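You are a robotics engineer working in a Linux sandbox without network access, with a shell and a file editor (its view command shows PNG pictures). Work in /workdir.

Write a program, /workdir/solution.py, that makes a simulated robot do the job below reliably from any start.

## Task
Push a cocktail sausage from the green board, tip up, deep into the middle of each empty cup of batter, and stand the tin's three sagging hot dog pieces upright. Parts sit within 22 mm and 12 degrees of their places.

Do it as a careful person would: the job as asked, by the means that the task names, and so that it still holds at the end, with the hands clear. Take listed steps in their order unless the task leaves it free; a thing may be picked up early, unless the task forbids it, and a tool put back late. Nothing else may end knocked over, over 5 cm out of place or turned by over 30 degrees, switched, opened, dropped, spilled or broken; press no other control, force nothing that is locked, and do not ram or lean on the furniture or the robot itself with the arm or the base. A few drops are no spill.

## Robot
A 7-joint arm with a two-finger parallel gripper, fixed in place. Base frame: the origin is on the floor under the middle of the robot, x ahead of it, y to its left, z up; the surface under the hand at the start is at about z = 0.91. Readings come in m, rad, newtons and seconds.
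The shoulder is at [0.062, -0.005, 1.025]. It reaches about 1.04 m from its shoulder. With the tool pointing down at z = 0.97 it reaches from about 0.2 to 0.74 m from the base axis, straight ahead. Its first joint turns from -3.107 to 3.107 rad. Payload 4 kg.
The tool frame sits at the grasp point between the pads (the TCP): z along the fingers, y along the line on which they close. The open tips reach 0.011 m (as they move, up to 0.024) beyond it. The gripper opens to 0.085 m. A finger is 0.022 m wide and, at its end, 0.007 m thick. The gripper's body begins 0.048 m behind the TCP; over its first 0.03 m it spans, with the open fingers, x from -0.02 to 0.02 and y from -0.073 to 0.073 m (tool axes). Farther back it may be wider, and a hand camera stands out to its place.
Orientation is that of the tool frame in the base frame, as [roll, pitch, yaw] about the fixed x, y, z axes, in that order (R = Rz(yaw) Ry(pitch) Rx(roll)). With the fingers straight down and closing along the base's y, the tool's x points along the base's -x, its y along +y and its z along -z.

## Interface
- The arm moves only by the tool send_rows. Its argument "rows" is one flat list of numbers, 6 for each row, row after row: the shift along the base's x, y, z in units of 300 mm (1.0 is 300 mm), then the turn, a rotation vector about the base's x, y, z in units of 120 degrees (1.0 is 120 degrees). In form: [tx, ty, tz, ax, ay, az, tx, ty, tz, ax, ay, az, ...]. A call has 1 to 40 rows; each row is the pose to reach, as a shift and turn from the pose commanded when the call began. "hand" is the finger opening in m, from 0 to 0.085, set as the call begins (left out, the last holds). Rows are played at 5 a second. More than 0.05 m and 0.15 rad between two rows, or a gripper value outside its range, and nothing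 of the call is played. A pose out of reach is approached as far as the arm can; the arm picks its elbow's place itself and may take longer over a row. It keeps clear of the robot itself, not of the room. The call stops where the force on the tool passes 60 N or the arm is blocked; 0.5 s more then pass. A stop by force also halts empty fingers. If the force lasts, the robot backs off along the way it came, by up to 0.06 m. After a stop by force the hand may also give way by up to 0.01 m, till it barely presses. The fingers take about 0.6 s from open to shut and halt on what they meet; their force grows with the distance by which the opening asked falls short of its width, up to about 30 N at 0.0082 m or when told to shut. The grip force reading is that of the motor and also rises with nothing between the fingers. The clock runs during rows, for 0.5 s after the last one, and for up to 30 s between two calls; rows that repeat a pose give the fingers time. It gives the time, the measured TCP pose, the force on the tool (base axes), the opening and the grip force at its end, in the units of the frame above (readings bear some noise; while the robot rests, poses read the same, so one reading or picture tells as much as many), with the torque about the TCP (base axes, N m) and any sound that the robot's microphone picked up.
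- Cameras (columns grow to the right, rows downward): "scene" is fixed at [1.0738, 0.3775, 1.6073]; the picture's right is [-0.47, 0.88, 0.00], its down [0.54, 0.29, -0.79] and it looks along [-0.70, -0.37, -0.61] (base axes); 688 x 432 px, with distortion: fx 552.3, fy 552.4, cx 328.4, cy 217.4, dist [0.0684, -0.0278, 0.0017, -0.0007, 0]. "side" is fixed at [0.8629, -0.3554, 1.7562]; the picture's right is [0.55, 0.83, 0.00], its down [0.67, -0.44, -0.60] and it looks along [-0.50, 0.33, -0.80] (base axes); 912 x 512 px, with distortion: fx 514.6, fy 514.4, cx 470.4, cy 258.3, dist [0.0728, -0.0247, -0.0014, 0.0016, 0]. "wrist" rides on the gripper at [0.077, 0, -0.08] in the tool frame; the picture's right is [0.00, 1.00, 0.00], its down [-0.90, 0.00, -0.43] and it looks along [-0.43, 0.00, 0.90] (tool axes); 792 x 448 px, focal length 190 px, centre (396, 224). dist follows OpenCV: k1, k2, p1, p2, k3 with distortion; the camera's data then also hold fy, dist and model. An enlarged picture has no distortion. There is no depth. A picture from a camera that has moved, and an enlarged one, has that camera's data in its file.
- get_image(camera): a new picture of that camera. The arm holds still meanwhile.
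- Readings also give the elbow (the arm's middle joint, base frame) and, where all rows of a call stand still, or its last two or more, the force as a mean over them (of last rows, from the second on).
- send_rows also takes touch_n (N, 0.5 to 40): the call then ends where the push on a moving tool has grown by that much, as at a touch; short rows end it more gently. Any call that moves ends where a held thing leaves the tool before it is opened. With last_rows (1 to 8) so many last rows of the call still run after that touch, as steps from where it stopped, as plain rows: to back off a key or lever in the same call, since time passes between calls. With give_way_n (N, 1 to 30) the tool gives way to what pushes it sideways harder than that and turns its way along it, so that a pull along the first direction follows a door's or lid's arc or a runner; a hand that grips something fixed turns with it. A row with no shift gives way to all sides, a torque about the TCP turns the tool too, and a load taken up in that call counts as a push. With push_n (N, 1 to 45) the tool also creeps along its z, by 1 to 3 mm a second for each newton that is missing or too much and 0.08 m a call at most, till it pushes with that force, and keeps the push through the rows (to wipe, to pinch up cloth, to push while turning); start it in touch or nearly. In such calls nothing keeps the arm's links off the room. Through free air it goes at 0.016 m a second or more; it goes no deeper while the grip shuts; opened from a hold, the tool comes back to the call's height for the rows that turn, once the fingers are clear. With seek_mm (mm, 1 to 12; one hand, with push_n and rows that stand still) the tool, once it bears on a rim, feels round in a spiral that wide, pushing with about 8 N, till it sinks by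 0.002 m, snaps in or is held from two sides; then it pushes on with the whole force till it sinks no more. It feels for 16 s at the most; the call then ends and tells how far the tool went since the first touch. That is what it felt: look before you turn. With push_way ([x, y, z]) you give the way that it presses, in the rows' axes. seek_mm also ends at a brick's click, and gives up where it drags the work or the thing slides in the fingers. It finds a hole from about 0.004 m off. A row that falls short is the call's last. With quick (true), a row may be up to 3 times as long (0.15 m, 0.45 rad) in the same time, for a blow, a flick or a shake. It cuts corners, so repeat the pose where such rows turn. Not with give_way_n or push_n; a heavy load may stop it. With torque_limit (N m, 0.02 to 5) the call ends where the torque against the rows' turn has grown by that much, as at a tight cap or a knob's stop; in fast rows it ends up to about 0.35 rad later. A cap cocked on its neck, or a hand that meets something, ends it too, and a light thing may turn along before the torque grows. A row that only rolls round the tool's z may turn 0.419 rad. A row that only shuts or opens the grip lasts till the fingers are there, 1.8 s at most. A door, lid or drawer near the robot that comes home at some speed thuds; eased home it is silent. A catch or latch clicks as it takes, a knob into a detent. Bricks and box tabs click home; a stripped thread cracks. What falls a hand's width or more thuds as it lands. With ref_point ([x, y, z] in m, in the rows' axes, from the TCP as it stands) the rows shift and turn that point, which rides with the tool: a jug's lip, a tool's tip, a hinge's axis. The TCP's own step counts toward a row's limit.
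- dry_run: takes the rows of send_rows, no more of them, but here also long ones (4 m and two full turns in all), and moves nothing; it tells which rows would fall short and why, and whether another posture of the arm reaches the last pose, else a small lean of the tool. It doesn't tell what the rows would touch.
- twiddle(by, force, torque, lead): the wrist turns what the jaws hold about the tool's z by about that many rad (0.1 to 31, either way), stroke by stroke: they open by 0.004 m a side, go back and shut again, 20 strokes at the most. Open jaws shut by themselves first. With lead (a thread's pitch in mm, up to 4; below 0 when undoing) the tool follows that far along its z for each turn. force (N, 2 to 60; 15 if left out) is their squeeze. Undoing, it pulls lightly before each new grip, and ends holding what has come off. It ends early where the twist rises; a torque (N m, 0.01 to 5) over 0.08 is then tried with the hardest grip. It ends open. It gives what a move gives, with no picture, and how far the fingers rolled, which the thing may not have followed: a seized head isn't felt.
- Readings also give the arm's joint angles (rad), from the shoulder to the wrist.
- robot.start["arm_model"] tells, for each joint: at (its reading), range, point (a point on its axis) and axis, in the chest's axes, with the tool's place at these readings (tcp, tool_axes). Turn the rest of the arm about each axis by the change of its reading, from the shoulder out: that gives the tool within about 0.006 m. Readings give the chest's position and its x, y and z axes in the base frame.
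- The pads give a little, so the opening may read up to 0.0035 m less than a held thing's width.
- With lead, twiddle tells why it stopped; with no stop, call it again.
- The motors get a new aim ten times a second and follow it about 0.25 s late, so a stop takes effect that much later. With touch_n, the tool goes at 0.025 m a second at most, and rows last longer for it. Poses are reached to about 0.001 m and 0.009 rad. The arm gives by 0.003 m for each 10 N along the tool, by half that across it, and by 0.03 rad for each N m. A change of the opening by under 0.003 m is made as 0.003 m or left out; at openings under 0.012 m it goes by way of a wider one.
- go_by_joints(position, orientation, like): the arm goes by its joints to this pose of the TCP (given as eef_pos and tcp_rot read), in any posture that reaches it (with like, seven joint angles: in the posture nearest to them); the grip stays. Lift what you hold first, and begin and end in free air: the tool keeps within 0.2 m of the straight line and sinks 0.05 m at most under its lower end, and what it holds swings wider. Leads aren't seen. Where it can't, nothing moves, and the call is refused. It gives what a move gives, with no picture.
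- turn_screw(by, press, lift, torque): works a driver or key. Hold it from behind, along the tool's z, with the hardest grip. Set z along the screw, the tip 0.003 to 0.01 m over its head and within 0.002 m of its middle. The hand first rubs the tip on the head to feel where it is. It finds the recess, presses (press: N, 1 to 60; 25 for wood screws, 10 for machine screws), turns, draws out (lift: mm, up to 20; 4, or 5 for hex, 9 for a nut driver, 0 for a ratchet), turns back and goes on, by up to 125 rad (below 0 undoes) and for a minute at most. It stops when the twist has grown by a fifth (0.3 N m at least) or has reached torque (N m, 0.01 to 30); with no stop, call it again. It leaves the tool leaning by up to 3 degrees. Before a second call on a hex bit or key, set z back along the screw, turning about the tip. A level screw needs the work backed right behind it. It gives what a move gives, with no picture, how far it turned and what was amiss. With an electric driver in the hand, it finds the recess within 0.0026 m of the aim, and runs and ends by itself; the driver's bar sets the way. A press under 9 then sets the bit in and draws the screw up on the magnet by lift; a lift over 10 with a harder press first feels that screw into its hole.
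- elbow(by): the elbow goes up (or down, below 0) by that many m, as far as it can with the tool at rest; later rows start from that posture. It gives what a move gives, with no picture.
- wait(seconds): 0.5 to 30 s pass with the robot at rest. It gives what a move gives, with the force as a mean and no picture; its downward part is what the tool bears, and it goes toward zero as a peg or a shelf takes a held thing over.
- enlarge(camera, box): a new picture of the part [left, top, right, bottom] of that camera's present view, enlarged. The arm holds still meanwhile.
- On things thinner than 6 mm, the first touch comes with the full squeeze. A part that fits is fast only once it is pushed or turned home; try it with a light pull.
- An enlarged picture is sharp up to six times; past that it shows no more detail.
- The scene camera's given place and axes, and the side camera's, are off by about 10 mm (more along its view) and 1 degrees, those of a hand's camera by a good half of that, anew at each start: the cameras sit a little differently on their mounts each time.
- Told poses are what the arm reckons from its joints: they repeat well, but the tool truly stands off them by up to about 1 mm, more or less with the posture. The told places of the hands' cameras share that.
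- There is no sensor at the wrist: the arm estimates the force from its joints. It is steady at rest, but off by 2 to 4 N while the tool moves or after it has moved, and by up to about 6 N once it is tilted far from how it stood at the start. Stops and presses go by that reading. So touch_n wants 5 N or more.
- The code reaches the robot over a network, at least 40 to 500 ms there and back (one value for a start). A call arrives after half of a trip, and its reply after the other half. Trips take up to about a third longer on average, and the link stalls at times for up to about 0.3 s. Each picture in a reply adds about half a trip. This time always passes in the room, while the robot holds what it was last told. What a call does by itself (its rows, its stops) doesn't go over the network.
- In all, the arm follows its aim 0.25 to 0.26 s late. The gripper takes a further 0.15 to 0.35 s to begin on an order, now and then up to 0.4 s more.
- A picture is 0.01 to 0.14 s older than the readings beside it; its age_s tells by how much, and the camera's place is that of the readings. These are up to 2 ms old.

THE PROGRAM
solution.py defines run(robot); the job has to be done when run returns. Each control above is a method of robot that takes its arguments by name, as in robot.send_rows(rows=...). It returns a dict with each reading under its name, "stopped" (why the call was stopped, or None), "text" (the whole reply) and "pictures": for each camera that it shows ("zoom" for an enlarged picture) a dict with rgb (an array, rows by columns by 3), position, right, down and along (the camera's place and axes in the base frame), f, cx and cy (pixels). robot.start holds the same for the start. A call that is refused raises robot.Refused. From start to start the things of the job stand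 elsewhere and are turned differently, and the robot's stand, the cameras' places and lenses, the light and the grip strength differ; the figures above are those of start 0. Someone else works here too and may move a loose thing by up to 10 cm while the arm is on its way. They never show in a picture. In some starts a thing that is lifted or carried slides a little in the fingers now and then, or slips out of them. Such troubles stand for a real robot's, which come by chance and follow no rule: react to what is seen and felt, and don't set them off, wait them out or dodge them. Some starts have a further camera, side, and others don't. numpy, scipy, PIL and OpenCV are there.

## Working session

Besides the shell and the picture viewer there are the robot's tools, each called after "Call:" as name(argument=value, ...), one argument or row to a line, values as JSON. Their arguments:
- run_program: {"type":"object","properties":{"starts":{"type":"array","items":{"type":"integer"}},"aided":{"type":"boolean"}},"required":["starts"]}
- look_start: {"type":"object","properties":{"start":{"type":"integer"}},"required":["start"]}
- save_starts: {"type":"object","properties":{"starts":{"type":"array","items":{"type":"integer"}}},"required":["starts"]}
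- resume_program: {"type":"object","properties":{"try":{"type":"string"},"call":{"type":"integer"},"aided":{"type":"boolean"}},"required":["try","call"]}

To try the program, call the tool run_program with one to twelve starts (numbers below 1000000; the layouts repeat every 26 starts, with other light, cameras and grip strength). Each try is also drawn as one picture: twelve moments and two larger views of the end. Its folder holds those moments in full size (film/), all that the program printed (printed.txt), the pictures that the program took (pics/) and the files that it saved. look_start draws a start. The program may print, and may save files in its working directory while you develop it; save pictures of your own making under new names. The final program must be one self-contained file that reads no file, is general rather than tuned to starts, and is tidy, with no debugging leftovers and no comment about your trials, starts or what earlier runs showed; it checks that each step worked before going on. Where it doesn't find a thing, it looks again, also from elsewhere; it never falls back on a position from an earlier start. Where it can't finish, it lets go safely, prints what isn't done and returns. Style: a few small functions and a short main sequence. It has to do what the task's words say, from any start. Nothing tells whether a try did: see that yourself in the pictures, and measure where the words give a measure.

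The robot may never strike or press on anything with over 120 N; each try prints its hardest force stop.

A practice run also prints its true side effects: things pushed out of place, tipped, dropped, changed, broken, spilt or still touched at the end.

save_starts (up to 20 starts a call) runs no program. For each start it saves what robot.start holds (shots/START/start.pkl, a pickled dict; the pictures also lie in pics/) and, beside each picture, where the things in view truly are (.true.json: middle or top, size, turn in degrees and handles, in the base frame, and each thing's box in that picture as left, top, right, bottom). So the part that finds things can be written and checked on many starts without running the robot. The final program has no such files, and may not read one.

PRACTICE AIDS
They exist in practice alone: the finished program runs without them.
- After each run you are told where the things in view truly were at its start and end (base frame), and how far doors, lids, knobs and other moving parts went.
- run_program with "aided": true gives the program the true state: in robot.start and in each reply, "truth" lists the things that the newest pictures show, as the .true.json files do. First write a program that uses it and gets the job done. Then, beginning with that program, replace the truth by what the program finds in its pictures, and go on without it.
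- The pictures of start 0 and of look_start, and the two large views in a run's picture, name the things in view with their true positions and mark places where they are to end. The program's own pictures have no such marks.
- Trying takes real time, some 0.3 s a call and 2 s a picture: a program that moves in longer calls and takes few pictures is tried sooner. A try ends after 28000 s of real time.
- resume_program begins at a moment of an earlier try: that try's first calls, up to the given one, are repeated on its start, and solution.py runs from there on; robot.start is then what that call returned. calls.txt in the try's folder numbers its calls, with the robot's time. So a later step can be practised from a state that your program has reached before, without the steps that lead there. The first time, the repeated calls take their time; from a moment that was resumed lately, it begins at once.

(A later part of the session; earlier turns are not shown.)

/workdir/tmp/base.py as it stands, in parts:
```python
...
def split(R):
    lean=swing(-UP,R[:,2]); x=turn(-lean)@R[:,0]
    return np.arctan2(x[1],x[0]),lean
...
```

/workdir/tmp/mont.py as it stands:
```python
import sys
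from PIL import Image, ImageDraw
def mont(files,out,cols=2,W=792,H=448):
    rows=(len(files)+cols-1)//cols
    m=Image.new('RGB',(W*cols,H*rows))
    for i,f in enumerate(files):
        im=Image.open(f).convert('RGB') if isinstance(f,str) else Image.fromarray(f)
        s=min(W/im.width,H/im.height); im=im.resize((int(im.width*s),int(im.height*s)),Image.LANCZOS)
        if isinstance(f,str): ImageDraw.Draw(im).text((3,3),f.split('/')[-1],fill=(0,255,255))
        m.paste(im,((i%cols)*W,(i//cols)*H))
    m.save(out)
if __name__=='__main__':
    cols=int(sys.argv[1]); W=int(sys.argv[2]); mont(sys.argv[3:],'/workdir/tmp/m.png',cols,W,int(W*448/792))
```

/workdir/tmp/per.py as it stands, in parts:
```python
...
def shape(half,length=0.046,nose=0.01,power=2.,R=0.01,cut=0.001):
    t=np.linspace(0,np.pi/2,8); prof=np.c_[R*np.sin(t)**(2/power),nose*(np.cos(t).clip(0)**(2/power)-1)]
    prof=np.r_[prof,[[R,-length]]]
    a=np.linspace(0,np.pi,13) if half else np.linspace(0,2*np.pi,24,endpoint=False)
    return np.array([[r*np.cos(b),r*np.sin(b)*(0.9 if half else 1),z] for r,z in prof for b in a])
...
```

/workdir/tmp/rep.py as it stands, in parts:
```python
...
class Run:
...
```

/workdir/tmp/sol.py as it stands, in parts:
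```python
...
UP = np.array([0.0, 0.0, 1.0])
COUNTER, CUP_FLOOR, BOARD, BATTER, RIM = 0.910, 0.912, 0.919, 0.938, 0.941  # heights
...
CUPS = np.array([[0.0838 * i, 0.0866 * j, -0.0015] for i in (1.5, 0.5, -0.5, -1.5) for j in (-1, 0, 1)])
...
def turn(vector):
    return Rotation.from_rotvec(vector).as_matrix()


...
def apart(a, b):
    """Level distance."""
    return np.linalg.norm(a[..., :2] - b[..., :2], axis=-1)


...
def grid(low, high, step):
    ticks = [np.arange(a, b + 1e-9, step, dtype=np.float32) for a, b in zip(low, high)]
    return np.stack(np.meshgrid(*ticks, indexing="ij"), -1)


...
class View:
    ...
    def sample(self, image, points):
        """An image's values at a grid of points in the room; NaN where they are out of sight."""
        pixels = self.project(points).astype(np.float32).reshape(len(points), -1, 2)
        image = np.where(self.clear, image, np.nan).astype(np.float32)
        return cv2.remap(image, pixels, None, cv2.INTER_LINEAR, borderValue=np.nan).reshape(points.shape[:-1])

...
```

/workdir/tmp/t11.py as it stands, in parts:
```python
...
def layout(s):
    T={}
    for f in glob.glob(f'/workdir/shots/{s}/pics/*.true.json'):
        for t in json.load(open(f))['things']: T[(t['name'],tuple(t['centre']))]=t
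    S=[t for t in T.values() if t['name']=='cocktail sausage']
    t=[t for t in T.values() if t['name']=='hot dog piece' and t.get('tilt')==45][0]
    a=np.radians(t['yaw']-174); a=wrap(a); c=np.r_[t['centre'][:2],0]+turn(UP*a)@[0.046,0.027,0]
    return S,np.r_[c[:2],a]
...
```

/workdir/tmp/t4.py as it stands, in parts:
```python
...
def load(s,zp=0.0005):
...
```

View /workdir/tmp/m.png

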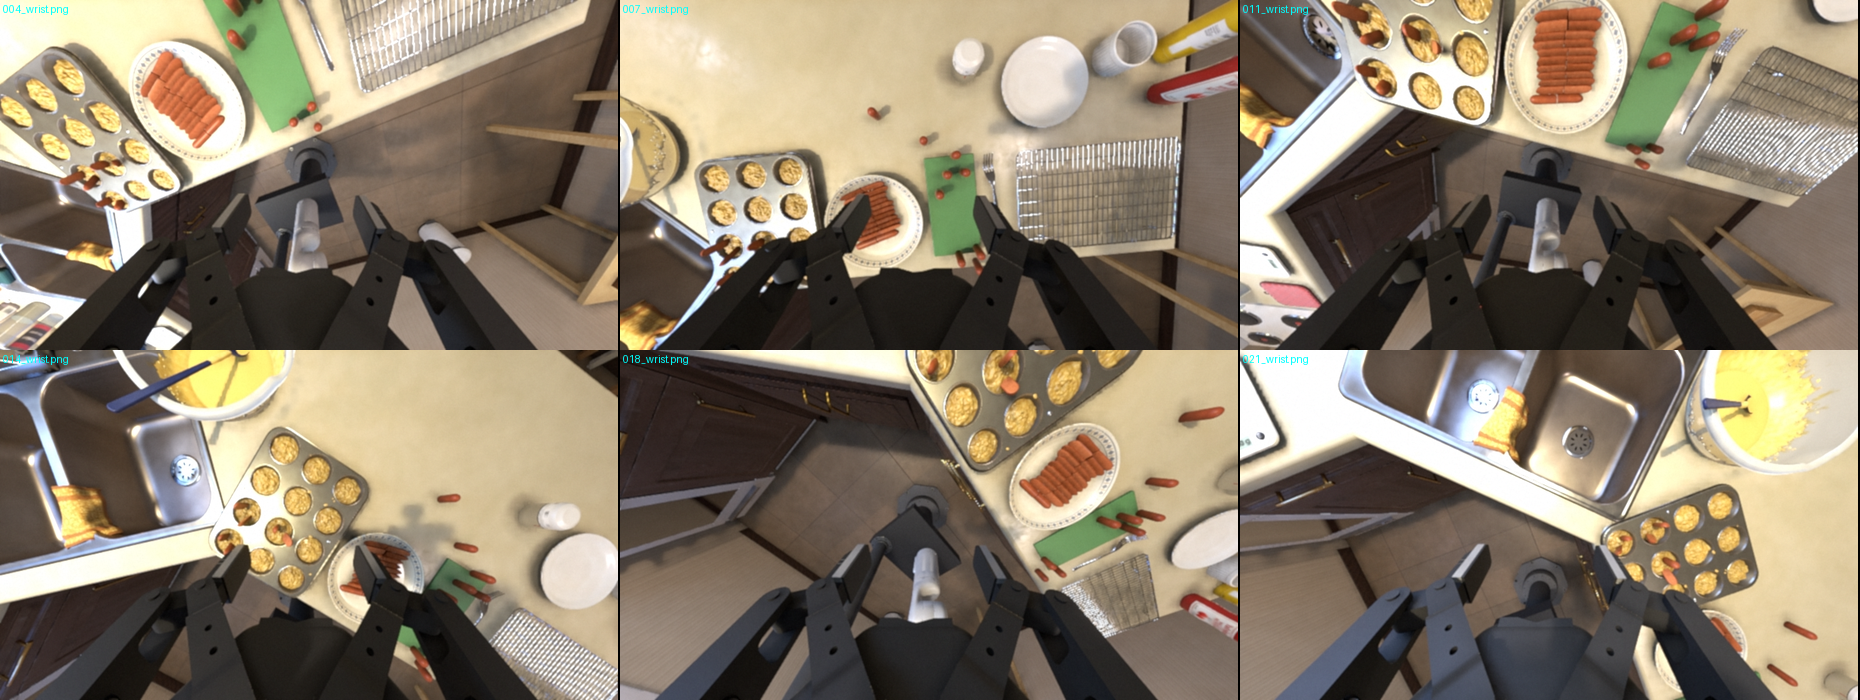

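```bash
cd /workdir/tmp && python3 - <<'EOF'
import pickle,numpy as np,cv2
from mont import mont
def plane(c,px):
    d=[(c['along']+(u-c['cx'])/c['f']*np.array(c['right'])+(v-c['cy'])/c['f']*np.array(c['down'])) for u,v in px]
    n=np.cross(*d); n/=np.linalg.norm(n); return n,n@np.array(c['position'])
P=pickle.load(open('../shots/0/start.pkl','rb'))['pictures']
n1,d1=plane(P['scene'],[(458,240),(497,0)]); n2,d2=plane(P['side'],[(444,165),(441,0)])
for z in (0.9,1.2,1.5): print(z,np.linalg.solve([n1[:2],n2[:2]],[d1-n1[2]*z,d2-n2[2]*z]))
xy=np.linalg.solve([n1[:2],n2[:2]],[d1-n1[2]*1.1,d2-n2[2]*1.1])
ims=[]
for s in (0,5,10,12,16,24,31,36):
    P=pickle.load(open(f'../shots/{s}/start.pkl','rb'))['pictures']; c=P.get('side',P['scene']); im=c['rgb'].copy()
    for z in np.arange(0.8,1.7,.05):
        d=np.r_[xy,z]-c['position']; w=d@c['along']
        cv2.circle(im,(int(c['cx']+c['f']*(d@c['right'])/w),int(c['cy']+c['f']*(d@c['down'])/w)),3,(0,255,255),-1)
    ims.append(im)
mont(ims,'m.png',4,456,256)
EOF
```

```text
0.9 [-0.0362256   0.15846207]
1.2 [-0.01709707  0.15664721]
1.5 [0.00203146 0.15483236]
```

View /workdir/tmp/m.png

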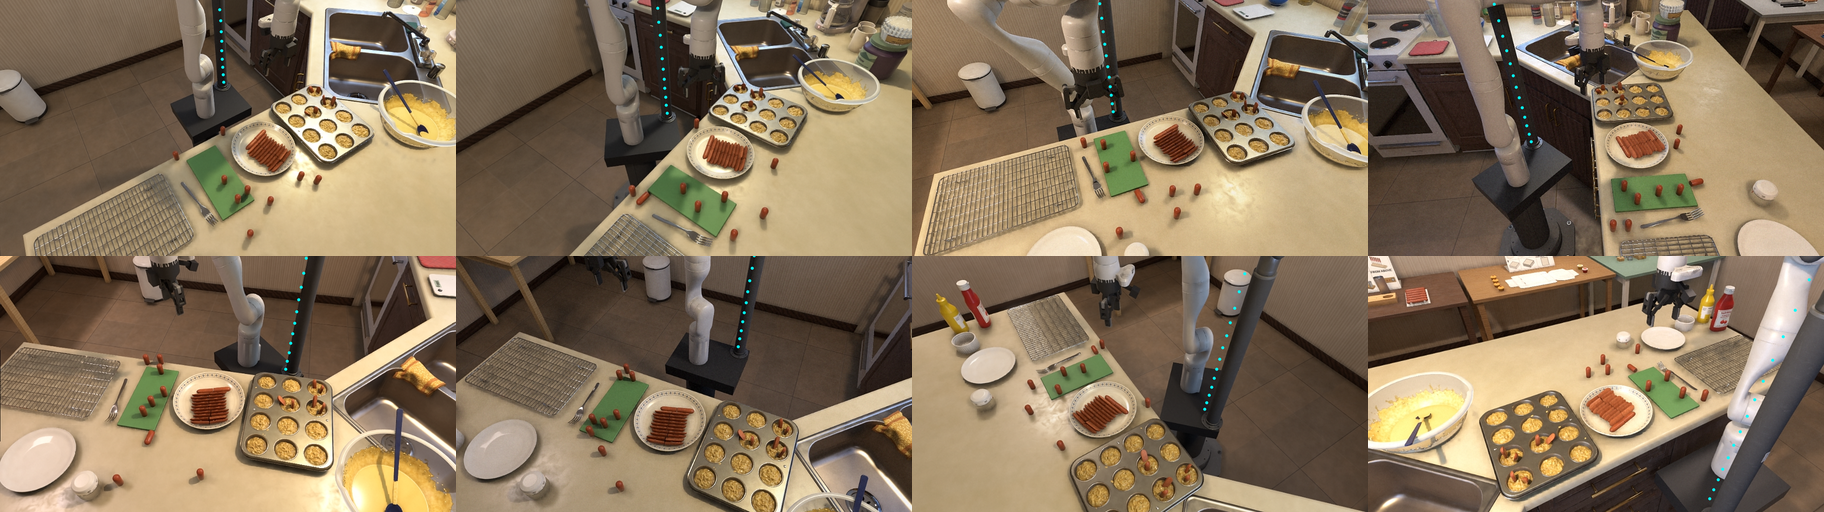

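```bash
cd /workdir/tmp && python3 - <<'EOF'
import pickle,numpy as np,cv2
def plane(c,px):
    d=[(c['along']+(u-c['cx'])/c['f']*np.array(c['right'])+(v-c['cy'])/c['f']*np.array(c['down'])) for u,v in px]
    n=np.cross(*d); n/=np.linalg.norm(n); return n,n@np.array(c['position'])
A=[]
P=pickle.load(open('../shots/0/start.pkl','rb'))['pictures']
A+=[plane(P['scene'],[(458,240),(497,0)]),plane(P['side'],[(444,165),(441,0)])]
for s,x0,px in ((31,912,[(1213,415),(1266,285)]),(36,1368,[(1735,500),(1812,330)])):
    P=pickle.load(open(f'../shots/{s}/start.pkl','rb'))['pictures']; c=P.get('side',P['scene']); k=1/min(456/c['rgb'].shape[1],256/c['rgb'].shape[0])
    A.append(plane(c,[((u-x0)*k,(v-256)*k) for u,v in px]))
for z in (0.9,1.2,1.4): print(z,np.linalg.lstsq(np.array([n[:2] for n,d in A]),np.array([d-n[2]*z for n,d in A]),rcond=None)[:2])
EOF
cat > t12.py <<'EOF'
from rep import *
from t11 import layout
plane=grid([-.3,-.6,BATTER],[1,.95,BATTER],.004)[:,:,0]; step=.004
radius = np.linalg.norm(grid([-0.044] * 2, [0.044] * 2, step), axis=-1)
batter, metal = radius < 0.024, (radius > 0.035) & (radius < 0.044)
def like(views,f,off):
    total=count=0
    for view in views:
        yellow=view.sample(f(view),plane)
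        seen = cv2.erode(np.isfinite(yellow).astype(np.uint8), np.ones((23, 23)))
        y=np.nan_to_num(yellow)
        if off=='min':
            k=grid([-0.044] * 2, [0.044] * 2, step); a=np.arctan2(k[...,1],k[...,0])
            inn=cv2.filter2D(y,-1,batter/batter.sum())
            c=np.min([inn-cv2.filter2D(y,-1,(m:=metal&(np.cos(a-b)>.7))/m.sum()) for b in np.arange(4)*np.pi/2],0).clip(0)
        else: c=cv2.filter2D(y, -1, batter / batter.sum() - metal / metal.sum())
        total=total+seen*c; count=count+seen
    return total/np.maximum(count,1)
def best(L,true):
    g=b=-9
    for yaw in np.radians(np.arange(-90,90,2)):
        sh=np.round(CUPS @ turn(UP * yaw).T / step).astype(int); s=sum(np.roll(L,-x[:2],(0,1)) for x in sh)
        near=(apart(plane,true)<.03)&(abs(yaw-true[2])<.3)
        g=max(g,s[near].max(initial=-9)); b=max(b,s[~near].max())
    return '%.2f/%.2f'%(g,b/g)
for d in sorted(glob.glob('/workdir/runs/01[01]_*')):
    r=Run(d); V=[r.view(i) for i in range(6)]; true=layout(int(d.split('start')[1])%26)[1]
    print(d[-8:],r.white,[best(like(V,f,o),true) for f,o in ((lambda v:(v.colour@[0,1,-1]>.25)&(v.redness>-.2),0),(lambda v:v.colour@[.5,.5,-1],0),(lambda v:v.colour@[.5,.5,-1],'min'),(lambda v:v.colour@[1,0,-1],'min'))])
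EOF
python3 t12.py
```

```text
0.9 (array([-0.06949435,  0.15949082]), array([0.00055431]))
1.2 (array([-0.06568501,  0.16347316]), array([0.0007475]))
1.4 (array([-0.06314545,  0.16612806]), array([0.00122227]))
0_start0 [5.39 5.28 5.04] ['9.72/0.78', '5.75/0.78', '4.97/0.77', '5.66/0.78']
_start10 [5.29 5.21 4.96] ['6.41/0.75', '6.41/0.79', '5.66/0.77', '6.81/0.78']
_start11 [5.38 5.27 5.05] ['9.06/0.76', '5.80/0.78', '5.10/0.80', '5.99/0.81']
_start12 [5.31 5.16 4.88] ['9.05/0.77', '5.96/0.78', '5.12/0.78', '5.94/0.79']
_start14 [5.3  5.19 4.92] ['8.81/0.78', '5.63/0.81', '4.68/0.81', '5.45/0.80']
_start16 [5.38 5.24 4.99] ['9.09/0.80', '5.20/0.83', '3.88/0.81', '4.40/0.82']
_start17 [5.41 5.35 5.13] ['9.09/0.76', '5.27/0.78', '4.26/0.79', '4.92/0.80']
_start19 [5.35 5.23 4.99] ['9.21/0.77', '5.73/0.76', '4.99/0.78', '5.84/0.79']
_start21 [5.2  5.12 4.92] ['9.83/0.77', '5.46/0.77', '4.85/0.74', '5.61/0.75']
_start24 [5.47 5.39 5.2 ] ['6.08/0.77', '4.29/0.81', '3.48/0.81', '4.02/0.82']
1_start3 [5.17 5.01 4.7 ] ['8.83/0.76', '6.04/0.76', '5.27/0.76', '6.21/0.76']
1_start5 [5.33 5.22 4.98] ['8.65/0.77', '5.77/0.80', '5.00/0.79', '5.88/0.80']
1_start7 [5.17 5.07 4.81] ['8.67/0.78', '5.77/0.80', '5.01/0.79', '5.86/0.79']
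```

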